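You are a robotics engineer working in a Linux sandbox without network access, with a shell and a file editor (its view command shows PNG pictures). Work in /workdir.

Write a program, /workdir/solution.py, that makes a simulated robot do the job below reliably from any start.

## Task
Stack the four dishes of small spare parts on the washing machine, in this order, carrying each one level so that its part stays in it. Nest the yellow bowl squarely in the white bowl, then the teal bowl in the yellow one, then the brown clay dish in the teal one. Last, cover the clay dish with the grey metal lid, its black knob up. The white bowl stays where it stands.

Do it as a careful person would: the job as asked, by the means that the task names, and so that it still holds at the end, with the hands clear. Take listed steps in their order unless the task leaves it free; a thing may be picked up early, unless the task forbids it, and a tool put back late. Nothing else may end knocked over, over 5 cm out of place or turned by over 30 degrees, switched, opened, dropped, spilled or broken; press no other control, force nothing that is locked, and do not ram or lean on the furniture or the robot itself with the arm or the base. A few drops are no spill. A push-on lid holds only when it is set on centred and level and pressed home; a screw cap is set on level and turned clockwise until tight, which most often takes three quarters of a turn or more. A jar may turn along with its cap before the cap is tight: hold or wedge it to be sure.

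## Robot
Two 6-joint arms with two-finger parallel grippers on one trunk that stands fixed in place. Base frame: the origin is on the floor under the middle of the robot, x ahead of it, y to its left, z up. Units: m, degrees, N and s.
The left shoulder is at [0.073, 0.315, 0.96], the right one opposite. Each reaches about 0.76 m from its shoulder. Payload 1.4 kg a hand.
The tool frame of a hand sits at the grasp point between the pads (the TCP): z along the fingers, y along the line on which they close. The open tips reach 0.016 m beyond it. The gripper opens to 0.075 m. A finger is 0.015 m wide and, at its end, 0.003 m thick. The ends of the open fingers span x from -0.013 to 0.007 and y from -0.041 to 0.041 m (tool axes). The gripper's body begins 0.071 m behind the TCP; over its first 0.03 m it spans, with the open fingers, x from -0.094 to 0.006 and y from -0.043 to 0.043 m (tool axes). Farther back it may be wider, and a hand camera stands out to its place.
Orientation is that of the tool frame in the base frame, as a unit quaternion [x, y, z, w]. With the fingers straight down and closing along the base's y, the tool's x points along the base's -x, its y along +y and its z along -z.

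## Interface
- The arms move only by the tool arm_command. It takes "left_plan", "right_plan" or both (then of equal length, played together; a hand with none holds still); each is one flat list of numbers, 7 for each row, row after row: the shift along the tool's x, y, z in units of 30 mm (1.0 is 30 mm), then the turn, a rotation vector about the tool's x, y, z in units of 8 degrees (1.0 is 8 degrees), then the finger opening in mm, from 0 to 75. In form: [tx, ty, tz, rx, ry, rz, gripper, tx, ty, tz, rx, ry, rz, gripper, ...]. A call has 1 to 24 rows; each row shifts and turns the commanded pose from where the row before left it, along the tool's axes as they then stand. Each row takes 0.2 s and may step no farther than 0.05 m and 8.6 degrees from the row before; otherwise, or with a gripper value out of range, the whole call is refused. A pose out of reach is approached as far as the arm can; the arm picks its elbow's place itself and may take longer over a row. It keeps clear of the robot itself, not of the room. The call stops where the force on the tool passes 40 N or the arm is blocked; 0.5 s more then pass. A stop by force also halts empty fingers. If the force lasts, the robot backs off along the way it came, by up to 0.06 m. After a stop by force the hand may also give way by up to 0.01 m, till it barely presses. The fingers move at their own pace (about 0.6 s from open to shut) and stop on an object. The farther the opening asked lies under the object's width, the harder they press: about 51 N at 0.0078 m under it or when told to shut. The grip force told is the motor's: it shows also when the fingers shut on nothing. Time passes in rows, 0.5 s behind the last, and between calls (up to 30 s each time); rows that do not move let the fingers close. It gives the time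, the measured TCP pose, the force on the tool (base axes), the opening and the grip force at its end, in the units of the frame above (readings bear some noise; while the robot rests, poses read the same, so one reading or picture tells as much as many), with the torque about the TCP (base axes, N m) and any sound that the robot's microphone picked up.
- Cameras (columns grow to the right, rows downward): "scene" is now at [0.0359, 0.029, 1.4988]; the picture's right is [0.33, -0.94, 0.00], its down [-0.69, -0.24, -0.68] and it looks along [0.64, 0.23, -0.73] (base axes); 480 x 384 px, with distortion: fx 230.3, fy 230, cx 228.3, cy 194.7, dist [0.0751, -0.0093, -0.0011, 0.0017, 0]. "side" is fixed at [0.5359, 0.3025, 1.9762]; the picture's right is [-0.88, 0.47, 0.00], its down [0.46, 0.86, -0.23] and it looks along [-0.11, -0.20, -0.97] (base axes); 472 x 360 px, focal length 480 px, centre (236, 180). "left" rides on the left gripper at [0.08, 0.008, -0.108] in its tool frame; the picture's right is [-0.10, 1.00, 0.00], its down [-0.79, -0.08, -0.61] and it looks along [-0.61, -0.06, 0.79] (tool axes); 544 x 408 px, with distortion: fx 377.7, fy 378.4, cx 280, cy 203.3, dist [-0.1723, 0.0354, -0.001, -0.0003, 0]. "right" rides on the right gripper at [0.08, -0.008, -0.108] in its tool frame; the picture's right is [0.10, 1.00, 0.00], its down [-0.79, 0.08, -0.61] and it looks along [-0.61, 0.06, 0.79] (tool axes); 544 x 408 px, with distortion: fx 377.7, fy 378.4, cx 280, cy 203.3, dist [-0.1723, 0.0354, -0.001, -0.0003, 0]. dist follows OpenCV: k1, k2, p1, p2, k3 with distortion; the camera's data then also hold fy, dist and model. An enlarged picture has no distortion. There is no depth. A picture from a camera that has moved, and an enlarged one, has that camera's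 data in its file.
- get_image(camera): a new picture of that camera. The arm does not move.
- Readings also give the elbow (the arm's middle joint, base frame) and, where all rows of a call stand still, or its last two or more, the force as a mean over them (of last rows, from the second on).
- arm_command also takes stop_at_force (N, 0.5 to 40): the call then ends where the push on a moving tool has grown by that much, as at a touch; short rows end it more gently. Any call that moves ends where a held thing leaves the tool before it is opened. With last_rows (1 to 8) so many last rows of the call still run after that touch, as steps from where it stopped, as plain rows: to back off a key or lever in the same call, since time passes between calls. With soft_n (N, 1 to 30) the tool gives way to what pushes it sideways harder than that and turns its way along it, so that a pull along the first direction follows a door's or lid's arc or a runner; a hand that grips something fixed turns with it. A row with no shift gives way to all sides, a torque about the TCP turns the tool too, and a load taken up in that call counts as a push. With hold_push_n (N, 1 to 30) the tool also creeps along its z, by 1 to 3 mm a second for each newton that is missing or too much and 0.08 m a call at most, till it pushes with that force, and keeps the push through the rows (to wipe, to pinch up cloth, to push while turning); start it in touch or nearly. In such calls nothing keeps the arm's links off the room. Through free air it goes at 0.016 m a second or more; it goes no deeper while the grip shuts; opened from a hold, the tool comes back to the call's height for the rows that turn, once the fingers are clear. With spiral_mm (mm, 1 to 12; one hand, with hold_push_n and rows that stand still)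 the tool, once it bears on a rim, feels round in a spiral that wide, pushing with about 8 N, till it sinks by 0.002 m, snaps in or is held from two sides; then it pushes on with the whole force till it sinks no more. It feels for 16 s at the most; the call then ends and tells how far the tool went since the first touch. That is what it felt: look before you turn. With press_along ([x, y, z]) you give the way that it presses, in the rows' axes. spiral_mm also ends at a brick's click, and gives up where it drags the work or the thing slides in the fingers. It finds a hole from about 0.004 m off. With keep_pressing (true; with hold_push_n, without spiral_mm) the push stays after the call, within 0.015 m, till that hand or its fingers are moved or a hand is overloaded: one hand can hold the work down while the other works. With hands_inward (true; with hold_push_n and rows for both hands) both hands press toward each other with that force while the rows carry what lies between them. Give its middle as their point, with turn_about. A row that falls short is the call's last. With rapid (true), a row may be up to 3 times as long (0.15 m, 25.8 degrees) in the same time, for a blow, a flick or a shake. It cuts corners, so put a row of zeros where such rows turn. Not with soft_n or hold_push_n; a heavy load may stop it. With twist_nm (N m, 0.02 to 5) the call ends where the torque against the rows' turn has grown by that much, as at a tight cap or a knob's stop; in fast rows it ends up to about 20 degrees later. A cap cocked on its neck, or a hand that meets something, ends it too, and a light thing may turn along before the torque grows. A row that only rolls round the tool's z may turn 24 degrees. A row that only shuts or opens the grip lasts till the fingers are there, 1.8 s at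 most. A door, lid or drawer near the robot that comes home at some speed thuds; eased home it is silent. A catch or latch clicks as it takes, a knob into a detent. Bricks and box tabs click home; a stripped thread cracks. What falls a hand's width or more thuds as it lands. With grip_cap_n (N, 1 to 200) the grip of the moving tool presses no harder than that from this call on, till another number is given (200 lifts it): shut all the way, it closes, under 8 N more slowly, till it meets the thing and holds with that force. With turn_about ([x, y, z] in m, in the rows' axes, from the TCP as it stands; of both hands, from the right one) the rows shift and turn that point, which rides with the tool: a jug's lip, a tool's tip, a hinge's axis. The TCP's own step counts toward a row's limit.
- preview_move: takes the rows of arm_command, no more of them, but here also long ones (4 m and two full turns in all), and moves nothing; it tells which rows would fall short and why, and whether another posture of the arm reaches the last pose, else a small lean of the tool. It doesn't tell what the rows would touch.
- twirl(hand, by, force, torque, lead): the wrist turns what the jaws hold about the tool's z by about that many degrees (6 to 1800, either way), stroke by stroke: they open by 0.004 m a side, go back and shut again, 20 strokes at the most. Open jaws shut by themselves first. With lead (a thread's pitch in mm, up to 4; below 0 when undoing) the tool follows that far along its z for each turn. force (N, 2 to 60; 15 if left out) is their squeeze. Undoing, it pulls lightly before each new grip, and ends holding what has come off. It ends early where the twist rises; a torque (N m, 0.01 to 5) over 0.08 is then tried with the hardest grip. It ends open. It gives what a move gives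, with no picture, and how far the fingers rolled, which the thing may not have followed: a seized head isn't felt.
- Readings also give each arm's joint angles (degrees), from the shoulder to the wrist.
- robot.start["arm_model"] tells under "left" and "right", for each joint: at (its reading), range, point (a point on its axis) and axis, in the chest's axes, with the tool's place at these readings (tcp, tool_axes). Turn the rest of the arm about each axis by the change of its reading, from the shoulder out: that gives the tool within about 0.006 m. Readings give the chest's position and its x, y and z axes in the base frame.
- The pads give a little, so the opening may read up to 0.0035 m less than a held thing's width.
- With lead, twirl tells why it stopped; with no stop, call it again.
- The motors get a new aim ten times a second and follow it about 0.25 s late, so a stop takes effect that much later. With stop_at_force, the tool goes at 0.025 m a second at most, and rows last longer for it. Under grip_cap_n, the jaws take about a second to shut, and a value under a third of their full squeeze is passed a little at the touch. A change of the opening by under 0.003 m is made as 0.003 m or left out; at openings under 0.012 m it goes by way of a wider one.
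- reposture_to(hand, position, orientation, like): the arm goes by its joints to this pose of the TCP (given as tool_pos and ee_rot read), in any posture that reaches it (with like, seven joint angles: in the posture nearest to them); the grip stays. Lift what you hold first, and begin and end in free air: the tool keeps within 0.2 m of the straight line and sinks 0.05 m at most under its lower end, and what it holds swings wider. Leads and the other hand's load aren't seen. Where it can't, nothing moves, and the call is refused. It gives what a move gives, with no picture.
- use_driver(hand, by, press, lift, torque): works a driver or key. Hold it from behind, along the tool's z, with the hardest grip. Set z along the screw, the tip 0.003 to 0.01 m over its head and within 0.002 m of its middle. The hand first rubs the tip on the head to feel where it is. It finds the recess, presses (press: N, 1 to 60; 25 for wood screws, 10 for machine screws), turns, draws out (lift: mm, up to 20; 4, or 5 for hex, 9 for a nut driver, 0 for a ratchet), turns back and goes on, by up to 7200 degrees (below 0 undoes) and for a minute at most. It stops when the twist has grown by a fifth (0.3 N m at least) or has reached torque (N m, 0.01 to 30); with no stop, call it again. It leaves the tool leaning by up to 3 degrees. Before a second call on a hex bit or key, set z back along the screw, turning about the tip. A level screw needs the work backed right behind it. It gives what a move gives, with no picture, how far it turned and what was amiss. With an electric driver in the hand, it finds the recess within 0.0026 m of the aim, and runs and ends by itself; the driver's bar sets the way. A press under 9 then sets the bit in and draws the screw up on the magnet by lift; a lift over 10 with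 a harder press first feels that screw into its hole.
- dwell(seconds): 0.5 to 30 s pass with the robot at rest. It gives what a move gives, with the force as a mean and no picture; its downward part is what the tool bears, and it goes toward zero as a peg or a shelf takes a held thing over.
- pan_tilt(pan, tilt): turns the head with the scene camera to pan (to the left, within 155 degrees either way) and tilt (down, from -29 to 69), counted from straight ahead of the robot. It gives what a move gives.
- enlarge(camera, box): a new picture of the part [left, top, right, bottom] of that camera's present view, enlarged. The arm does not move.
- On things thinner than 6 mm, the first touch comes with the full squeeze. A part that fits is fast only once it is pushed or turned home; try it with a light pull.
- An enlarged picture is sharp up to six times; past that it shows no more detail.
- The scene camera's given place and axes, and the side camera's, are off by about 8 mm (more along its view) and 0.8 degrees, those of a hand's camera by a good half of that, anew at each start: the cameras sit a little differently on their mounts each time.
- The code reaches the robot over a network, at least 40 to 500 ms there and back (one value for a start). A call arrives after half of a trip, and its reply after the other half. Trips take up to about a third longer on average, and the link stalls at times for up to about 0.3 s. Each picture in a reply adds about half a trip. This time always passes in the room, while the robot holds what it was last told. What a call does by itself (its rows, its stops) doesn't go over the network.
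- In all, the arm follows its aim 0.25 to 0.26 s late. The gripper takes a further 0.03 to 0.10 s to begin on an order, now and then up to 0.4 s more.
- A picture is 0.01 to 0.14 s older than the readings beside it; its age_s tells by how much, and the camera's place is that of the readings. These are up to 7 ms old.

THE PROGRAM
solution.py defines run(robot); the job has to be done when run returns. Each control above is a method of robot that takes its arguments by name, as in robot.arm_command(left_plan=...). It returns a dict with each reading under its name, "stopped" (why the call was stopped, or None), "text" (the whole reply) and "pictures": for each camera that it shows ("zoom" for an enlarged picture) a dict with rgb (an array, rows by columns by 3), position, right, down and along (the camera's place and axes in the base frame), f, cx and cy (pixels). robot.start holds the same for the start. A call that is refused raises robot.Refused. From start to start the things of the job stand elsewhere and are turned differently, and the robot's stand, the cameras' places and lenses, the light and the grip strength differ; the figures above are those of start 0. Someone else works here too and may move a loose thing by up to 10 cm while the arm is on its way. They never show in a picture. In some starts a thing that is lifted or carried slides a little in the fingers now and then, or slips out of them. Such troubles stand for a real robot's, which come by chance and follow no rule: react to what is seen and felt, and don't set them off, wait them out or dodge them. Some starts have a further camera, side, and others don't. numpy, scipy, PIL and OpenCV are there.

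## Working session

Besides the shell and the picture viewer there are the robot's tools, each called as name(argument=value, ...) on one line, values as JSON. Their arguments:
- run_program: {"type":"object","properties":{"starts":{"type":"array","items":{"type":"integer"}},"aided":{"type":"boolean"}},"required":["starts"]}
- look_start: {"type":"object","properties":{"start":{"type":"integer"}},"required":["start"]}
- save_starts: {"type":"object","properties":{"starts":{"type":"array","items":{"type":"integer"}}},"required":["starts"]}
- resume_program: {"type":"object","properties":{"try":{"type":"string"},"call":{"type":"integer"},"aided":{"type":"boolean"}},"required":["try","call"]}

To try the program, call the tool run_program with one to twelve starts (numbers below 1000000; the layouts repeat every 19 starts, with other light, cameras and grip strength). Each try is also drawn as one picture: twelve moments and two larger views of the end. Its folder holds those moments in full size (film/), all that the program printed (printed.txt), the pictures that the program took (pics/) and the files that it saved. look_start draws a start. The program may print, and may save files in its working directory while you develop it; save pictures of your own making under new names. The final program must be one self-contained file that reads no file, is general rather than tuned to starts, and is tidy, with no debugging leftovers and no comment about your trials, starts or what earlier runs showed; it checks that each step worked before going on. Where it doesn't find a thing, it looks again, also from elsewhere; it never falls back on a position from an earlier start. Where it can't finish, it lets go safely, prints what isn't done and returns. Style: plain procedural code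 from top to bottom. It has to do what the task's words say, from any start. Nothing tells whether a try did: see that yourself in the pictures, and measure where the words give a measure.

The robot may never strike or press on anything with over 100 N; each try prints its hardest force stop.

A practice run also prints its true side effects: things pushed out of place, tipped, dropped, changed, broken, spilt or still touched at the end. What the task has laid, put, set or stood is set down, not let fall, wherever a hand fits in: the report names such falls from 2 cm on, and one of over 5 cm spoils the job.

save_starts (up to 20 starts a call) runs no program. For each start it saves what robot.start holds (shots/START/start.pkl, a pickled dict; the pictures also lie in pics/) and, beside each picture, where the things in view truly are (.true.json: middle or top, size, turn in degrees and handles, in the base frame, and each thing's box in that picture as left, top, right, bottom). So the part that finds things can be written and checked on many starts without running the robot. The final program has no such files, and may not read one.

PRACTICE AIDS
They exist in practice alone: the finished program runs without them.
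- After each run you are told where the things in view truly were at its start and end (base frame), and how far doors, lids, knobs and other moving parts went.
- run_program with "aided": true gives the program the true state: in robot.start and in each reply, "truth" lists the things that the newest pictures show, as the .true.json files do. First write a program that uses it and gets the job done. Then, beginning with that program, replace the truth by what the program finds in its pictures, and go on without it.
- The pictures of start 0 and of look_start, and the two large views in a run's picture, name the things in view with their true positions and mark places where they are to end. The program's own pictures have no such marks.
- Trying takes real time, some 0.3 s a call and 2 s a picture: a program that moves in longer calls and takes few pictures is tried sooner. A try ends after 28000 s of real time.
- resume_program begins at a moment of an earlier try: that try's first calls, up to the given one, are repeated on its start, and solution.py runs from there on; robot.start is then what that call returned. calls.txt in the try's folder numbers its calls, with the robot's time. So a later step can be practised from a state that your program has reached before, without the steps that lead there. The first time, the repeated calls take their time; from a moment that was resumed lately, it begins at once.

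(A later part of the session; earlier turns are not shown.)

run_program(starts=[61,62,63,64,65,67,69,70,72,75], aided=true)

```text
start 61: the program ran to its end; ended at 353 s after 252 calls; force stops 0; side effects: none; picture: runs/028_start61/film.png
truly, at the start (base frame, m): plastic bowl middle [0.5, 0.258, 0.883], turned 90.0 degrees; breakfast bowl top [0.56, 0.058, 0.855], turned 90.0 degrees; plastic bowl middle [0.68, -0.132, 0.883], turned 90.0 degrees; mill bowl top [0.5, 0.258, 0.855], turned 90.0 degrees; clay bowl middle [0.68, 0.238, 0.878], turned 90.0 degrees; fruit bowl top [0.68, -0.132, 0.855], turned 90.0 degrees; pot lid middle [0.49, -0.148, 0.873], turned -172.0 degrees; washing machine start button middle [0.404, -0.175, 0.76], slid to -0.0 (shut 0.0, open 0.002); coat button middle [0.5, 0.258, 0.857], turned 90.0 degrees; washing machine soap drawer middle [0.487, 0.266, 0.77], slid to 0.0 (shut 0.0, open 0.2); tumble dryer start button middle [0.384, 0.465, 0.76], slid to -0.0 (shut 0.0, open 0.002); clothes peg middle [0.483, 0.47, 0.855], turned 121.0 degrees; washing machine program dial middle [0.396, 0.085, 0.776], turned to -0.0 degrees (shut 0.0, open 315.0); arm of a red peg middle [0.491, 0.477, 0.855], turned to -0.0 degrees (shut 0.0, open 22.0); clothes peg middle [0.506, 0.53, 0.855], turned 113.0 degrees; arm of a blue peg middle [0.515, 0.536, 0.855], turned to -0.0 degrees (shut 0.0, open 22.0)
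truly, at the end (base frame, m): plastic bowl middle [0.561, 0.058, 0.905], turned 76.0 degrees; breakfast bowl top [0.56, 0.058, 0.855], turned 90.0 degrees; plastic bowl middle [0.56, 0.058, 0.932], turned 112.0 degrees; mill bowl top [0.562, 0.057, 0.877], turned 76.0 degrees; clay bowl middle [0.559, 0.057, 0.969], turned 70.0 degrees; fruit bowl top [0.561, 0.058, 0.904], turned 112.0 degrees; pot lid middle [0.558, 0.059, 1.02], turned -149.0 degrees; clothes peg middle [0.466, 0.574, 0.855], turned 53.0 degrees; arm of a yellow peg middle [0.476, 0.569, 0.855], turned to -0.0 degrees (shut 0.0, open 22.0); clothes peg middle [0.483, 0.47, 0.855], turned 121.0 degrees; arm of a red peg middle [0.491, 0.477, 0.855], turned to -0.0 degrees (shut 0.0, open 22.0); clothes peg middle [0.506, 0.53, 0.855], turned 113.0 degrees; arm of a blue peg middle [0.515, 0.536, 0.855], turned to -0.0 degrees (shut 0.0, open 22.0); clothes peg middle [0.481, 0.635, 0.855], turned -164.0 degrees; arm of a pink peg middle [0.476, 0.645, 0.855], turned to -0.0 degrees (shut 0.0, open 22.0); arm of a pink peg middle [0.465, 0.682, 0.855], turned to -0.0 degrees (shut 0.0, open 22.0)
truly, parts that move: washing machine start button slides from 0 (shut) to 2 (open) mm: -0 at the start, -0 to -0 on the way, -0 at the end; washing machine soap drawer slides from 0 (shut) to 200 (open) mm: 0 at the start, 0 to 0 on the way, 0 at the end; tumble dryer start button slides from 0 (shut) to 2 (open) mm: -0 at the start, -0 to -0 on the way, -0 at the end; washing machine program dial turns from 0 (shut) to 315 (open) degrees: -0 at the start, -0 to -0 on the way, -0 at the end; arm of a red peg turns from 0 (shut) to 22 (open) degrees: -0 at the start, -0 to -0 on the way, -0 at the end; arm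 of a blue peg turns from 0 (shut) to 22 (open) degrees: -0 at the start, -0 to -0 on the way, -0 at the end; arm of a yellow peg turns from 0 (shut) to 22 (open) degrees: -0 at the start, -0 to -0 on the way, -0 at the end; arm of a pink peg turns from 0 (shut) to 22 (open) degrees: -0 at the start, -0 to -0 on the way, -0 at the end
Done: the dishes are stacked and covered.

start 62: the program ran to its end; ended at 298 s after 242 calls; force stops 0; side effects: none; picture: runs/028_start62/film.png
truly, at the start (base frame, m): plastic bowl middle [0.45, 0.254, 0.883], turned 90.0 degrees; breakfast bowl top [0.51, 0.054, 0.855], turned 90.0 degrees; plastic bowl middle [0.63, -0.136, 0.883], turned 90.0 degrees; mill bowl top [0.45, 0.254, 0.855], turned 90.0 degrees; clay bowl middle [0.63, 0.234, 0.878], turned 90.0 degrees; fruit bowl top [0.63, -0.136, 0.855], turned 90.0 degrees; pot lid middle [0.439, -0.121, 0.873], turned -91.0 degrees; coat button middle [0.45, 0.254, 0.857], turned 90.0 degrees; washing machine soap drawer middle [0.437, 0.266, 0.77], slid to 0.0 (shut 0.0, open 0.2); washing machine start button middle [0.354, -0.175, 0.76], slid to -0.0 (shut 0.0, open 0.002); tumble dryer start button middle [0.334, 0.465, 0.76], slid to -0.0 (shut 0.0, open 0.002); clothes peg middle [0.433, 0.47, 0.855], turned 121.0 degrees; arm of a red peg middle [0.441, 0.477, 0.855], turned to -0.0 degrees (shut 0.0, open 22.0); washing machine program dial middle [0.346, 0.085, 0.776], turned to -0.0 degrees (shut 0.0, open 315.0); clothes peg middle [0.456, 0.53, 0.855], turned 113.0 degrees; tap washer middle [0.63, -0.136, 0.857], turned 90.0 degrees
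truly, at the end (base frame, m): plastic bowl middle [0.51, 0.054, 0.906], turned 70.0 degrees; breakfast bowl top [0.51, 0.054, 0.855], turned 89.0 degrees; plastic bowl middle [0.51, 0.054, 0.933], turned 106.0 degrees; mill bowl top [0.511, 0.054, 0.878], turned 70.0 degrees; clay bowl middle [0.51, 0.053, 0.97], turned 67.0 degrees; fruit bowl top [0.51, 0.054, 0.905], turned 106.0 degrees; pot lid middle [0.509, 0.055, 1.021], turned -87.0 degrees; clothes peg middle [0.416, 0.574, 0.855], turned 53.0 degrees; arm of a yellow peg middle [0.426, 0.569, 0.855], turned to -0.0 degrees (shut 0.0, open 22.0); clothes peg middle [0.433, 0.47, 0.855], turned 121.0 degrees; clothes peg middle [0.456, 0.53, 0.855], turned 113.0 degrees; arm of a red peg middle [0.441, 0.477, 0.855], turned to -0.0 degrees (shut 0.0, open 22.0); arm of a blue peg middle [0.465, 0.536, 0.855], turned to -0.0 degrees (shut 0.0, open 22.0); clothes peg middle [0.431, 0.635, 0.855], turned -164.0 degrees; arm of a pink peg middle [0.426, 0.645, 0.855], turned to -0.0 degrees (shut 0.0, open 22.0); clothes peg middle [0.5, 0.595, 0.855], turned 41.0 degrees
truly, parts that move: washing machine soap drawer slides from 0 (shut) to 200 (open) mm: 0 at the start, 0 to 0 on the way, 0 at the end; washing machine start button slides from 0 (shut) to 2 (open) mm: -0 at the start, -0 to -0 on the way, -0 at the end; tumble dryer start button slides from 0 (shut) to 2 (open) mm: -0 at the start, -0 to -0 on the way, -0 at the end; arm of a red peg turns from 0 (shut) to 22 (open) degrees: -0 at the start, -0 to -0 on the way, -0 at the end; washing machine program dial turns from 0 (shut) to 315 (open) degrees: -0 at the start, -0 to -0 on the way, -0 at the end; arm of a yellow peg turns from 0 (shut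) to 22 (open) degrees: -0 at the start, -0 to -0 on the way, -0 at the end; arm of a blue peg turns from 0 (shut) to 22 (open) degrees: -0 at the start, -0 to -0 on the way, -0 at the end; arm of a pink peg turns from 0 (shut) to 22 (open) degrees: -0 at the start, -0 to -0 on the way, -0 at the end
Done: the dishes are stacked and covered.

start 63: the program ran to its end; ended at 315 s after 268 calls; force stops 0; side effects: none; picture: runs/028_start63/film.png
truly, at the start (base frame, m): plastic bowl middle [0.45, 0.265, 0.883], turned 90.0 degrees; breakfast bowl top [0.51, 0.065, 0.855], turned 90.0 degrees; plastic bowl middle [0.63, -0.125, 0.883], turned 90.0 degrees; mill bowl top [0.45, 0.265, 0.855], turned 90.0 degrees; clay bowl middle [0.63, 0.245, 0.878], turned 90.0 degrees; fruit bowl top [0.63, -0.125, 0.855], turned 90.0 degrees; pot lid middle [0.453, -0.127, 0.873], turned 91.0 degrees; coat button middle [0.45, 0.265, 0.857], turned 90.0 degrees; washing machine soap drawer middle [0.437, 0.266, 0.77], slid to 0.0 (shut 0.0, open 0.2); washing machine start button middle [0.354, -0.175, 0.76], slid to -0.0 (shut 0.0, open 0.002); tumble dryer start button middle [0.334, 0.465, 0.76], slid to -0.0 (shut 0.0, open 0.002); clothes peg middle [0.433, 0.47, 0.855], turned 121.0 degrees; arm of a red peg middle [0.441, 0.477, 0.855], turned to -0.0 degrees (shut 0.0, open 22.0); washing machine program dial middle [0.346, 0.085, 0.776], turned to -0.0 degrees (shut 0.0, open 315.0); clothes peg middle [0.456, 0.53, 0.855], turned 113.0 degrees; arm of a yellow peg middle [0.532, 0.471, 0.855], turned to -0.0 degrees (shut 0.0, open 22.0)
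truly, at the end (base frame, m): plastic bowl middle [0.511, 0.069, 0.906], turned 75.0 degrees; breakfast bowl top [0.51, 0.069, 0.855], turned 91.0 degrees; plastic bowl middle [0.51, 0.069, 0.932], turned 111.0 degrees; mill bowl top [0.511, 0.069, 0.877], turned 75.0 degrees; clay bowl middle [0.51, 0.067, 0.969], turned 72.0 degrees; fruit bowl top [0.511, 0.069, 0.904], turned 111.0 degrees; pot lid middle [0.51, 0.068, 1.02], turned 114.0 degrees; clothes peg middle [0.416, 0.574, 0.855], turned 53.0 degrees; arm of a yellow peg middle [0.426, 0.569, 0.855], turned to -0.0 degrees (shut 0.0, open 22.0); clothes peg middle [0.433, 0.47, 0.855], turned 121.0 degrees; arm of a red peg middle [0.441, 0.477, 0.855], turned to -0.0 degrees (shut 0.0, open 22.0); clothes peg middle [0.456, 0.53, 0.855], turned 113.0 degrees; arm of a blue peg middle [0.465, 0.536, 0.855], turned to -0.0 degrees (shut 0.0, open 22.0); clothes peg middle [0.431, 0.635, 0.855], turned -164.0 degrees; arm of a pink peg middle [0.426, 0.645, 0.855], turned to -0.0 degrees (shut 0.0, open 22.0); arm of a green peg middle [0.521, 0.521, 0.855], turned to -0.0 degrees (shut 0.0, open 22.0)
truly, parts that move: washing machine soap drawer slides from 0 (shut) to 200 (open) mm: 0 at the start, 0 to 0 on the way, 0 at the end; washing machine start button slides from 0 (shut) to 2 (open) mm: -0 at the start, -0 to -0 on the way, -0 at the end; tumble dryer start button slides from 0 (shut) to 2 (open) mm: -0 at the start, -0 to -0 on the way, -0 at the end; arm of a red peg turns from 0 (shut) to 22 (open) degrees: -0 at the start, -0 to -0 on the way, -0 at the end; washing machine program dial turns from 0 (shut) to 315 (open) degrees: -0 at the start, -0 to -0 on the way, -0 at the end; arm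 of a yellow peg turns from 0 (shut) to 22 (open) degrees: -0 at the start, -0 to -0 on the way, -0 at the end; arm of a blue peg turns from 0 (shut) to 22 (open) degrees: -0 at the start, -0 to -0 on the way, -0 at the end; arm of a green peg turns from 0 (shut) to 22 (open) degrees: -0 at the start, -0 to -0 on the way, -0 at the end
Done: the dishes are stacked and covered.

start 64: the program ran to its end; ended at 330 s after 250 calls; force stops 0; side effects: none; picture: runs/028_start64/film.png
truly, at the start (base frame, m): plastic bowl middle [0.506, 0.3, 0.883], turned 90.0 degrees; breakfast bowl top [0.566, 0.1, 0.855], turned 90.0 degrees; plastic bowl middle [0.686, -0.09, 0.883], turned 90.0 degrees; mill bowl top [0.506, 0.3, 0.855], turned 90.0 degrees; clay bowl middle [0.686, 0.28, 0.878], turned 90.0 degrees; fruit bowl top [0.686, -0.09, 0.855], turned 90.0 degrees; pot lid middle [0.48, -0.137, 0.873], turned -121.0 degrees; clothes peg middle [0.416, 0.574, 0.855], turned 53.0 degrees; tumble dryer power button middle [0.334, 0.57, 0.76], slid to -0.0 (shut 0.0, open 0.002); arm of a yellow peg middle [0.426, 0.569, 0.855], turned to -0.0 degrees (shut 0.0, open 22.0); clothes peg middle [0.431, 0.635, 0.855], turned -164.0 degrees; arm of a pink peg middle [0.426, 0.645, 0.855], turned to -0.0 degrees (shut 0.0, open 22.0); arm of a pink peg middle [0.415, 0.682, 0.855], turned to -0.0 degrees (shut 0.0, open 22.0); tumble dryer start button middle [0.334, 0.465, 0.76], slid to -0.0 (shut 0.0, open 0.002); clothes peg middle [0.456, 0.53, 0.855], turned 113.0 degrees; clothes peg middle [0.415, 0.693, 0.855], turned -10.0 degrees
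truly, at the end (base frame, m): plastic bowl middle [0.567, 0.1, 0.905], turned 68.0 degrees; breakfast bowl top [0.567, 0.1, 0.855], turned 90.0 degrees; plastic bowl middle [0.568, 0.1, 0.932], turned 104.0 degrees; mill bowl top [0.568, 0.1, 0.877], turned 68.0 degrees; clay bowl middle [0.563, 0.102, 0.967], turned 70.0 degrees; fruit bowl top [0.569, 0.099, 0.904], turned 104.0 degrees; pot lid middle [0.56, 0.102, 1.018], turned -94.0 degrees; clothes peg middle [0.416, 0.574, 0.855], turned 53.0 degrees; arm of a yellow peg middle [0.426, 0.569, 0.855], turned to -0.0 degrees (shut 0.0, open 22.0); clothes peg middle [0.433, 0.47, 0.855], turned 121.0 degrees; arm of a red peg middle [0.441, 0.477, 0.855], turned to -0.0 degrees (shut 0.0, open 22.0); clothes peg middle [0.456, 0.53, 0.855], turned 113.0 degrees; arm of a blue peg middle [0.465, 0.536, 0.855], turned to -0.0 degrees (shut 0.0, open 22.0); clothes peg middle [0.431, 0.635, 0.855], turned -164.0 degrees; arm of a pink peg middle [0.426, 0.645, 0.855], turned to -0.0 degrees (shut 0.0, open 22.0); arm of a green peg middle [0.521, 0.521, 0.855], turned to -0.0 degrees (shut 0.0, open 22.0)
truly, parts that move: tumble dryer power button slides from 0 (shut) to 2 (open) mm: -0 at the start, -0 to -0 on the way, -0 at the end; arm of a yellow peg turns from 0 (shut) to 22 (open) degrees: -0 at the start, -0 to -0 on the way, -0 at the end; arm of a pink peg turns from 0 (shut) to 22 (open) degrees: -0 at the start, -0 to -0 on the way, -0 at the end; arm of a pink peg turns from 0 (shut) to 22 (open) degrees: -0 at the start, -0 to -0 on the way, -0 at the end; tumble dryer start button slides from 0 (shut) to 2 (open) mm: -0 at the start, -0 to -0 on the way, -0 at the end; washing machine start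 button slides from 0 (shut) to 2 (open) mm: -0 at the start, -0 to -0 on the way, -0 at the end; arm of a red peg turns from 0 (shut) to 22 (open) degrees: -0 at the start, -0 to -0 on the way, -0 at the end; arm of a blue peg turns from 0 (shut) to 22 (open) degrees: -0 at the start, -0 to -0 on the way, -0 at the end
Done: the dishes are stacked and covered.

start 65: the program ran to its end; ended at 368 s after 292 calls; force stops 0; side effects: none; picture: runs/028_start65/film.png
truly, at the start (base frame, m): plastic bowl middle [0.499, 0.25, 0.883], turned 90.0 degrees; breakfast bowl top [0.559, 0.05, 0.855], turned 90.0 degrees; plastic bowl middle [0.679, -0.14, 0.883], turned 90.0 degrees; mill bowl top [0.499, 0.25, 0.855], turned 90.0 degrees; clay bowl middle [0.679, 0.23, 0.878], turned 90.0 degrees; fruit bowl top [0.679, -0.14, 0.855], turned 90.0 degrees; pot lid middle [0.449, -0.167, 0.873], turned -51.0 degrees; washing machine start button middle [0.354, -0.225, 0.76], slid to -0.0 (shut 0.0, open 0.002); tumble dryer start button middle [0.334, 0.415, 0.76], slid to -0.0 (shut 0.0, open 0.002); clothes peg middle [0.433, 0.42, 0.855], turned 121.0 degrees; arm of a red peg middle [0.441, 0.427, 0.855], turned to -0.0 degrees (shut 0.0, open 22.0); washing machine soap drawer middle [0.437, 0.216, 0.77], slid to 0.0 (shut 0.0, open 0.2); coat button middle [0.499, 0.25, 0.857], turned 90.0 degrees; washing machine power button middle [0.354, -0.12, 0.76], slid to -0.0 (shut 0.0, open 0.002); clothes peg middle [0.456, 0.48, 0.855], turned 113.0 degrees; arm of a blue peg middle [0.465, 0.486, 0.855], turned to -0.0 degrees (shut 0.0, open 22.0)
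truly, at the end (base frame, m): plastic bowl middle [0.561, 0.049, 0.904], turned 76.0 degrees; breakfast bowl top [0.56, 0.049, 0.855], turned 89.0 degrees; plastic bowl middle [0.56, 0.05, 0.931], turned 112.0 degrees; mill bowl top [0.561, 0.048, 0.876], turned 76.0 degrees; clay bowl middle [0.56, 0.049, 0.968], turned 72.0 degrees; fruit bowl top [0.56, 0.05, 0.903], turned 112.0 degrees; pot lid middle [0.559, 0.05, 1.019], turned -67.0 degrees; clothes peg middle [0.416, 0.524, 0.855], turned 53.0 degrees; arm of a yellow peg middle [0.426, 0.519, 0.855], turned to -0.0 degrees (shut 0.0, open 22.0); clothes peg middle [0.456, 0.48, 0.855], turned 113.0 degrees; arm of a blue peg middle [0.465, 0.486, 0.855], turned to -0.0 degrees (shut 0.0, open 22.0); clothes peg middle [0.431, 0.585, 0.855], turned -164.0 degrees; arm of a pink peg middle [0.426, 0.595, 0.855], turned to -0.0 degrees (shut 0.0, open 22.0); clothes peg middle [0.433, 0.42, 0.855], turned 121.0 degrees; arm of a red peg middle [0.441, 0.427, 0.855], turned to -0.0 degrees (shut 0.0, open 22.0); clothes peg middle [0.5, 0.545, 0.855], turned 41.0 degrees
truly, parts that move: washing machine start button slides from 0 (shut) to 2 (open) mm: -0 at the start, -0 to -0 on the way, -0 at the end; tumble dryer start button slides from 0 (shut) to 2 (open) mm: -0 at the start, -0 to -0 on the way, -0 at the end; arm of a red peg turns from 0 (shut) to 22 (open) degrees: -0 at the start, -0 to -0 on the way, -0 at the end; washing machine soap drawer slides from 0 (shut) to 200 (open) mm: 0 at the start, 0 to 0 on the way, 0 at the end; washing machine power button slides from 0 (shut) to 2 (open) mm: -0 at the start, -0 to -0 on the way, -0 at the end; arm of a blue peg turns from 0 (shut) to 22 (open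) degrees: -0 at the start, -0 to -0 on the way, -0 at the end; arm of a yellow peg turns from 0 (shut) to 22 (open) degrees: -0 at the start, -0 to -0 on the way, -0 at the end; arm of a pink peg turns from 0 (shut) to 22 (open) degrees: -0 at the start, -0 to -0 on the way, -0 at the end
The lid: it is no longer where it was seen.
Done: the dishes are stacked and covered.
!! jump lid t 266.0 267.7 [ 0.449 -0.167  0.873] [ 0.499 -0.121  0.873] tool 0.18 -> 0.14
!! jump lid t 267.7 267.7 [ 0.499 -0.121  0.873] [ 0.518 -0.104  0.873] tool 0.14 -> 0.16

start 67: the program ran to its end; ended at 314 s after 247 calls; force stops 0; side effects: none; picture: runs/028_start67/film.png
truly, at the start (base frame, m): plastic bowl middle [0.5, 0.168, 0.883], turned 90.0 degrees; breakfast bowl top [0.56, -0.032, 0.855], turned 90.0 degrees; plastic bowl middle [0.68, -0.222, 0.883], turned 90.0 degrees; mill bowl top [0.5, 0.168, 0.855], turned 90.0 degrees; clay bowl middle [0.68, 0.148, 0.878], turned 90.0 degrees; fruit bowl top [0.68, -0.222, 0.855], turned 90.0 degrees; pot lid middle [0.491, -0.237, 0.873], turned -161.0 degrees; clothes peg middle [0.483, 0.37, 0.855], turned 121.0 degrees; arm of a red peg middle [0.491, 0.377, 0.855], turned to -0.0 degrees (shut 0.0, open 22.0); washing machine start button middle [0.404, -0.275, 0.76], slid to -0.0 (shut 0.0, open 0.002); tumble dryer start button middle [0.384, 0.365, 0.76], slid to -0.0 (shut 0.0, open 0.002); coat button middle [0.5, 0.168, 0.857], turned 90.0 degrees; clothes peg middle [0.506, 0.43, 0.855], turned 113.0 degrees; washing machine power button middle [0.404, -0.17, 0.76], slid to -0.0 (shut 0.0, open 0.002); arm of a blue peg middle [0.515, 0.436, 0.855], turned to -0.0 degrees (shut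 0.0, open 22.0); arm of a yellow peg middle [0.476, 0.469, 0.855], turned to -0.0 degrees (shut 0.0, open 22.0)
truly, at the end (base frame, m): plastic bowl middle [0.561, -0.032, 0.904], turned 67.0 degrees; breakfast bowl top [0.561, -0.032, 0.855], turned 90.0 degrees; plastic bowl middle [0.561, -0.032, 0.931], turned 103.0 degrees; mill bowl top [0.56, -0.033, 0.876], turned 67.0 degrees; clay bowl middle [0.561, -0.033, 0.968], turned 70.0 degrees; fruit bowl top [0.561, -0.032, 0.903], turned 103.0 degrees; pot lid middle [0.559, -0.032, 1.019], turned -141.0 degrees; arm of a pink peg middle [0.476, 0.545, 0.855], turned to -0.0 degrees (shut 0.0, open 22.0); clothes peg middle [0.466, 0.474, 0.855], turned 53.0 degrees; clothes peg middle [0.481, 0.535, 0.855], turned -164.0 degrees; arm of a pink peg middle [0.465, 0.582, 0.855], turned to -0.0 degrees (shut 0.0, open 22.0); arm of a yellow peg middle [0.476, 0.469, 0.855], turned to -0.0 degrees (shut 0.0, open 22.0); clothes peg middle [0.465, 0.593, 0.855], turned -10.0 degrees; clothes peg middle [0.506, 0.43, 0.855], turned 113.0 degrees; arm of a blue peg middle [0.515, 0.436, 0.855], turned to -0.0 degrees (shut 0.0, open 22.0); arm of a green peg middle [0.538, 0.553, 0.855], turned to -0.0 degrees (shut 0.0, open 22.0)
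truly, parts that move: arm of a red peg turns from 0 (shut) to 22 (open) degrees: -0 at the start, -0 to -0 on the way, -0 at the end; washing machine start button slides from 0 (shut) to 2 (open) mm: -0 at the start, -0 to -0 on the way, -0 at the end; tumble dryer start button slides from 0 (shut) to 2 (open) mm: -0 at the start, -0 to -0 on the way, -0 at the end; washing machine power button slides from 0 (shut) to 2 (open) mm: -0 at the start, -0 to -0 on the way, -0 at the end; arm of a blue peg turns from 0 (shut) to 22 (open) degrees: -0 at the start, -0 to -0 on the way, -0 at the end; arm of a yellow peg turns from 0 (shut) to 22 (open) degrees: -0 at the start, -0 to -0 on the way, -0 at the end; arm of a pink peg turns from 0 (shut) to 22 (open) degrees: -0 at the start, -0 to -0 on the way, -0 at the end; arm of a pink peg turns from 0 (shut) to 22 (open) degrees: -0 at the start, -0 to -0 on the way, -0 at the end
Done: the dishes are stacked and covered.

start 69: the program ran to its end; ended at 355 s after 249 calls; force stops 0; side effects: none; picture: runs/028_start69/film.png
truly, at the start (base frame, m): plastic bowl middle [0.5, 0.252, 0.883], turned 90.0 degrees; breakfast bowl top [0.56, 0.052, 0.855], turned 90.0 degrees; plastic bowl middle [0.68, -0.138, 0.883], turned 90.0 degrees; mill bowl top [0.5, 0.252, 0.855], turned 90.0 degrees; clay bowl middle [0.68, 0.232, 0.878], turned 90.0 degrees; fruit bowl top [0.68, -0.138, 0.855], turned 90.0 degrees; pot lid middle [0.5, -0.158, 0.873], turned 90.0 degrees; washing machine start button middle [0.404, -0.175, 0.76], slid to -0.0 (shut 0.0, open 0.002); coat button middle [0.5, 0.252, 0.857], turned 90.0 degrees; washing machine soap drawer middle [0.487, 0.266, 0.77], slid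 to 0.0 (shut 0.0, open 0.2); tumble dryer start button middle [0.384, 0.465, 0.76], slid to -0.0 (shut 0.0, open 0.002); clothes peg middle [0.483, 0.47, 0.855], turned 121.0 degrees; arm of a red peg middle [0.491, 0.477, 0.855], turned to -0.0 degrees (shut 0.0, open 22.0); washing machine program dial middle [0.396, 0.085, 0.776], turned to -0.0 degrees (shut 0.0, open 315.0); clothes peg middle [0.506, 0.53, 0.855], turned 113.0 degrees; arm of a blue peg middle [0.515, 0.536, 0.855], turned to -0.0 degrees (shut 0.0, open 22.0)
truly, at the end (base frame, m): plastic bowl middle [0.561, 0.052, 0.904], turned 79.0 degrees; breakfast bowl top [0.561, 0.053, 0.855], turned 90.0 degrees; plastic bowl middle [0.563, 0.055, 0.937], turned 92.0 degrees; mill bowl top [0.56, 0.05, 0.875], turned 79.0 degrees; clay bowl middle [0.564, 0.055, 0.974], turned 74.0 degrees; fruit bowl top [0.563, 0.054, 0.909], turned 92.0 degrees; pot lid middle [0.564, 0.058, 1.025], turned 113.0 degrees; clothes peg middle [0.466, 0.574, 0.855], turned 53.0 degrees; arm of a yellow peg middle [0.476, 0.569, 0.855], turned to -0.0 degrees (shut 0.0, open 22.0); clothes peg middle [0.483, 0.47, 0.855], turned 121.0 degrees; arm of a red peg middle [0.491, 0.477, 0.855], turned to -0.0 degrees (shut 0.0, open 22.0); clothes peg middle [0.506, 0.53, 0.855], turned 113.0 degrees; arm of a blue peg middle [0.515, 0.536, 0.855], turned to -0.0 degrees (shut 0.0, open 22.0); clothes peg middle [0.481, 0.635, 0.855], turned -164.0 degrees; arm of a pink peg middle [0.476, 0.645, 0.855], turned to -0.0 degrees (shut 0.0, open 22.0); arm of a pink peg middle [0.465, 0.682, 0.855], turned to -0.0 degrees (shut 0.0, open 22.0)
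truly, parts that move: washing machine start button slides from 0 (shut) to 2 (open) mm: -0 at the start, -0 to -0 on the way, -0 at the end; washing machine soap drawer slides from 0 (shut) to 200 (open) mm: 0 at the start, 0 to 0 on the way, 0 at the end; tumble dryer start button slides from 0 (shut) to 2 (open) mm: -0 at the start, -0 to -0 on the way, -0 at the end; arm of a red peg turns from 0 (shut) to 22 (open) degrees: -0 at the start, -0 to -0 on the way, -0 at the end; washing machine program dial turns from 0 (shut) to 315 (open) degrees: -0 at the start, -0 to -0 on the way, -0 at the end; arm of a blue peg turns from 0 (shut) to 22 (open) degrees: -0 at the start, -0 to -0 on the way, -0 at the end; arm of a yellow peg turns from 0 (shut) to 22 (open) degrees: -0 at the start, -0 to -0 on the way, -0 at the end; arm of a pink peg turns from 0 (shut) to 22 (open) degrees: -0 at the start, -0 to -0 on the way, -0 at the end
Done: the dishes are stacked and covered.

start 70: the program ran to its end; ended at 297 s after 255 calls; force stops 0; side effects: none; picture: runs/028_start70/film.png
truly, at the start (base frame, m): plastic bowl middle [0.421, 0.25, 0.883], turned 90.0 degrees; breakfast bowl top [0.481, 0.05, 0.855], turned 90.0 degrees; plastic bowl middle [0.601, -0.14, 0.883], turned 90.0 degrees; mill bowl top [0.421, 0.25, 0.855], turned 90.0 degrees; clay bowl middle [0.601, 0.23, 0.878], turned 90.0 degrees; fruit bowl top [0.601, -0.14, 0.855], turned 90.0 degrees; pot lid middle [0.421, -0.16, 0.873], turned 90.0 degrees; coat button middle [0.421, 0.25, 0.857], turned 90.0 degrees; clothes peg middle [0.433, 0.42, 0.855], turned 121.0 degrees; arm of a red peg middle [0.441, 0.427, 0.855], turned to -0.0 degrees (shut 0.0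, open 22.0); washing machine start button middle [0.354, -0.225, 0.76], slid to -0.0 (shut 0.0, open 0.002); washing machine soap drawer middle [0.437, 0.216, 0.77], slid to 0.0 (shut 0.0, open 0.2); arm of a yellow peg middle [0.532, 0.421, 0.855], turned to -0.0 degrees (shut 0.0, open 22.0); clothes peg middle [0.529, 0.432, 0.855], turned 4.0 degrees; clothes peg middle [0.456, 0.48, 0.855], turned 113.0 degrees; arm of a blue peg middle [0.465, 0.486, 0.855], turned to -0.0 degrees (shut 0.0, open 22.0)
truly, at the end (base frame, m): plastic bowl middle [0.484, 0.05, 0.906], turned 72.0 degrees; breakfast bowl top [0.484, 0.05, 0.855], turned 91.0 degrees; plastic bowl middle [0.484, 0.051, 0.933], turned 108.0 degrees; mill bowl top [0.484, 0.049, 0.878], turned 72.0 degrees; clay bowl middle [0.486, 0.051, 0.97], turned 67.0 degrees; fruit bowl top [0.484, 0.05, 0.905], turned 108.0 degrees; pot lid middle [0.486, 0.053, 1.021], turned 111.0 degrees; clothes peg middle [0.416, 0.524, 0.855], turned 53.0 degrees; arm of a yellow peg middle [0.426, 0.519, 0.855], turned to -0.0 degrees (shut 0.0, open 22.0); clothes peg middle [0.431, 0.585, 0.855], turned -164.0 degrees; arm of a pink peg middle [0.426, 0.595, 0.855], turned to -0.0 degrees (shut 0.0, open 22.0); clothes peg middle [0.456, 0.48, 0.855], turned 113.0 degrees; arm of a blue peg middle [0.465, 0.486, 0.855], turned to -0.0 degrees (shut 0.0, open 22.0); arm of a pink peg middle [0.415, 0.632, 0.855], turned to -0.0 degrees (shut 0.0, open 22.0); clothes peg middle [0.415, 0.643, 0.855], turned -10.0 degrees; clothes peg middle [0.433, 0.42, 0.855], turned 121.0 degrees
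truly, parts that move: arm of a red peg turns from 0 (shut) to 22 (open) degrees: -0 at the start, -0 to -0 on the way, -0 at the end; washing machine start button slides from 0 (shut) to 2 (open) mm: -0 at the start, -0 to -0 on the way, -0 at the end; washing machine soap drawer slides from 0 (shut) to 200 (open) mm: 0 at the start, 0 to 0 on the way, 0 at the end; arm of a yellow peg turns from 0 (shut) to 22 (open) degrees: -0 at the start, -0 to -0 on the way, -0 at the end; arm of a blue peg turns from 0 (shut) to 22 (open) degrees: -0 at the start, -0 to -0 on the way, -0 at the end; washing machine power button slides from 0 (shut) to 2 (open) mm: -0 at the start, -0 to -0 on the way, -0 at the end; arm of a pink peg turns from 0 (shut) to 22 (open) degrees: -0 at the start, -0 to -0 on the way, -0 at the end; arm of a yellow peg turns from 0 (shut) to 22 (open) degrees: -0 at the start, -0 to -0 on the way, -0 at the end
Done: the dishes are stacked and covered.

start 72: the program ran to its end; ended at 301 s after 253 calls; force stops 0; side effects: none; picture: runs/028_start72/film.png
truly, at the start (base frame, m): plastic bowl middle [0.5, 0.213, 0.883], turned 90.0 degrees; breakfast bowl top [0.56, 0.013, 0.855], turned 90.0 degrees; plastic bowl middle [0.68, -0.177, 0.883], turned 90.0 degrees; mill bowl top [0.5, 0.213, 0.855], turned 90.0 degrees; clay bowl middle [0.68, 0.193, 0.878], turned 90.0 degrees; fruit bowl top [0.68, -0.177, 0.855], turned 90.0 degrees; pot lid middle [0.5, -0.197, 0.873], turned 90.0 degrees; washing machine start button middle [0.404, -0.225, 0.76], slid to -0.0 (shut 0.0, open 0.002); tumble dryer start button middle [0.384, 0.415, 0.76], slid to -0.0 (shut 0.0, open 0.002); clothes peg middle [0.483,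 0.42, 0.855], turned 121.0 degrees; coat button middle [0.5, 0.213, 0.857], turned 90.0 degrees; washing machine power button middle [0.404, -0.12, 0.76], slid to -0.0 (shut 0.0, open 0.002); arm of a red peg middle [0.491, 0.427, 0.855], turned to -0.0 degrees (shut 0.0, open 22.0); washing machine soap drawer middle [0.487, 0.216, 0.77], slid to 0.0 (shut 0.0, open 0.2); tumble dryer power button middle [0.384, 0.52, 0.76], slid to -0.0 (shut 0.0, open 0.002); clothes peg middle [0.506, 0.48, 0.855], turned 113.0 degrees
truly, at the end (base frame, m): plastic bowl middle [0.563, 0.013, 0.905], turned 69.0 degrees; breakfast bowl top [0.563, 0.013, 0.855], turned 91.0 degrees; plastic bowl middle [0.563, 0.013, 0.932], turned 105.0 degrees; mill bowl top [0.564, 0.013, 0.877], turned 69.0 degrees; clay bowl middle [0.561, 0.012, 0.968], turned 64.0 degrees; fruit bowl top [0.564, 0.014, 0.904], turned 105.0 degrees; pot lid middle [0.562, 0.014, 1.019], turned 110.0 degrees; clothes peg middle [0.466, 0.524, 0.855], turned 53.0 degrees; arm of a yellow peg middle [0.476, 0.519, 0.855], turned to -0.0 degrees (shut 0.0, open 22.0); clothes peg middle [0.481, 0.585, 0.855], turned -164.0 degrees; arm of a pink peg middle [0.476, 0.595, 0.855], turned to -0.0 degrees (shut 0.0, open 22.0); arm of a pink peg middle [0.465, 0.632, 0.855], turned to -0.0 degrees (shut 0.0, open 22.0); clothes peg middle [0.506, 0.48, 0.855], turned 113.0 degrees; clothes peg middle [0.465, 0.643, 0.855], turned -10.0 degrees; arm of a blue peg middle [0.515, 0.486, 0.855], turned to -0.0 degrees (shut 0.0, open 22.0); clothes peg middle [0.483, 0.42, 0.855], turned 121.0 degrees
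truly, parts that move: washing machine start button slides from 0 (shut) to 2 (open) mm: -0 at the start, -0 to -0 on the way, -0 at the end; tumble dryer start button slides from 0 (shut) to 2 (open) mm: -0 at the start, -0 to -0 on the way, -0 at the end; washing machine power button slides from 0 (shut) to 2 (open) mm: -0 at the start, -0 to -0 on the way, -0 at the end; arm of a red peg turns from 0 (shut) to 22 (open) degrees: -0 at the start, -0 to -0 on the way, -0 at the end; washing machine soap drawer slides from 0 (shut) to 200 (open) mm: 0 at the start, 0 to 0 on the way, 0 at the end; tumble dryer power button slides from 0 (shut) to 2 (open) mm: -0 at the start, -0 to -0 on the way, -0 at the end; arm of a yellow peg turns from 0 (shut) to 22 (open) degrees: -0 at the start, -0 to -0 on the way, -0 at the end; arm of a blue peg turns from 0 (shut) to 22 (open) degrees: -0 at the start, -0 to -0 on the way, -0 at the end
Done: the dishes are stacked and covered.

start 75: the program ran to its end; ended at 442 s after 344 calls; force stops 0; side effects: reel tipped; washer tipped; reel on the floor; reel was pushed out of place; picture: runs/028_start75/film.png
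truly, at the start (base frame, m): plastic bowl middle [0.45, 0.281, 0.883], turned 90.0 degrees; breakfast bowl top [0.51, 0.081, 0.855], turned 90.0 degrees; plastic bowl middle [0.63, -0.109, 0.883], turned 90.0 degrees; mill bowl top [0.45, 0.281, 0.855], turned 90.0 degrees; clay bowl middle [0.63, 0.261, 0.878], turned 90.0 degrees; fruit bowl top [0.63, -0.109, 0.855], turned 90.0 degrees; pot lid middle [0.435, -0.153, 0.873], turned -66.0 degrees; coat button middle [0.45, 0.281, 0.857], turned 90.0 degrees; washing machine start button middle [0.354, -0.225, 0.76], slid to -0.0 (shut 0.0, open 0.002); tumble dryer start button middle [0.334, 0.415, 0.76], slid to -0.0 (shut 0.0, open 0.002); clothes peg middle [0.433, 0.42, 0.855], turned 121.0 degrees; washing machine soap drawer middle [0.437, 0.216, 0.77], slid to 0.0 (shut 0.0, open 0.2); washing machine power button middle [0.354, -0.12, 0.76], slid to -0.0 (shut 0.0, open 0.002); clothes peg middle [0.456, 0.48, 0.855], turned 113.0 degrees; arm of a blue peg middle [0.465, 0.486, 0.855], turned to -0.0 degrees (shut 0.0, open 22.0); arm of a yellow peg middle [0.426, 0.519, 0.855], turned to -0.0 degrees (shut 0.0, open 22.0)
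truly, at the end (base frame, m): plastic bowl middle [0.509, 0.085, 0.896], turned 48.0 degrees; breakfast bowl top [0.507, 0.085, 0.855], turned 84.0 degrees; plastic bowl middle [0.507, 0.086, 0.93], turned 106.0 degrees; mill bowl top [0.51, 0.085, 0.868], turned 48.0 degrees; clay bowl middle [0.511, 0.085, 0.967], turned 85.0 degrees; fruit bowl top [0.505, 0.086, 0.902], turned 106.0 degrees; pot lid middle [0.51, 0.085, 1.018], turned -42.0 degrees; clothes peg middle [0.416, 0.524, 0.855], turned 53.0 degrees; arm of a yellow peg middle [0.426, 0.519, 0.855], turned to -0.0 degrees (shut 0.0, open 22.0); clothes peg middle [0.431, 0.585, 0.855], turned -164.0 degrees; arm of a pink peg middle [0.426, 0.595, 0.855], turned to -0.0 degrees (shut 0.0, open 22.0); clothes peg middle [0.456, 0.48, 0.855], turned 113.0 degrees; arm of a blue peg middle [0.465, 0.486, 0.855], turned to -0.0 degrees (shut 0.0, open 22.0); arm of a pink peg middle [0.415, 0.632, 0.855], turned to -0.0 degrees (shut 0.0, open 22.0); clothes peg middle [0.433, 0.42, 0.856], turned 121.0 degrees; arm of a red peg middle [0.441, 0.427, 0.855], turned to -0.0 degrees (shut 0.0, open 22.0)
truly, parts that move: washing machine start button slides from 0 (shut) to 2 (open) mm: -0 at the start, -0 to -0 on the way, -0 at the end; tumble dryer start button slides from 0 (shut) to 2 (open) mm: -0 at the start, -0 to -0 on the way, -0 at the end; washing machine soap drawer slides from 0 (shut) to 200 (open) mm: 0 at the start, 0 to 0 on the way, 0 at the end; washing machine power button slides from 0 (shut) to 2 (open) mm: -0 at the start, -0 to -0 on the way, -0 at the end; arm of a blue peg turns from 0 (shut) to 22 (open) degrees: -0 at the start, -0 to -0 on the way, -0 at the end; arm of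 a yellow peg turns from 0 (shut) to 22 (open) degrees: -0 at the start, -0 to -0 on the way, -0 at the end; arm of a pink peg turns from 0 (shut) to 22 (open) degrees: -0 at the start, -0 to -0 on the way, -0 at the end; arm of a pink peg turns from 0 (shut) to 22 (open) degrees: -0 at the start, -0 to -0 on the way, -0 at the end
  !! t 38.8 stopped stopped in row 4 (left hand): the held thing left the tool; the commanded pose is now the measured o
The yellow bowl: the left arm didn't get there: stopped in row 4 (left hand): the held thing left the tool; the commande
  !! t 41.3 stopped stopped in row 2 (left hand): the held thing left the tool; the commanded pose is now the measured o
Backing out: the left arm didn't get there: stopped in row 2 (left hand): the held thing left the tool; the commanded po
  !! t 238.0 stopped stopped in row 8 (left hand): the held thing left the tool; the commanded pose is now the measured 
  !! t 238.0 heard thud, thud
The clay dish: the left arm didn't get there: stopped in row 8 (left hand): the held thing left the tool; the commanded 
  !! t 280.7 stopped stopped in row 12 (left hand): the held thing left the tool; the commanded pose is now the measured
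The clay dish: the left arm didn't get there: stopped in row 12 (left hand): the held thing left the tool; the commanded
Done: the dishes are stacked and covered.
```

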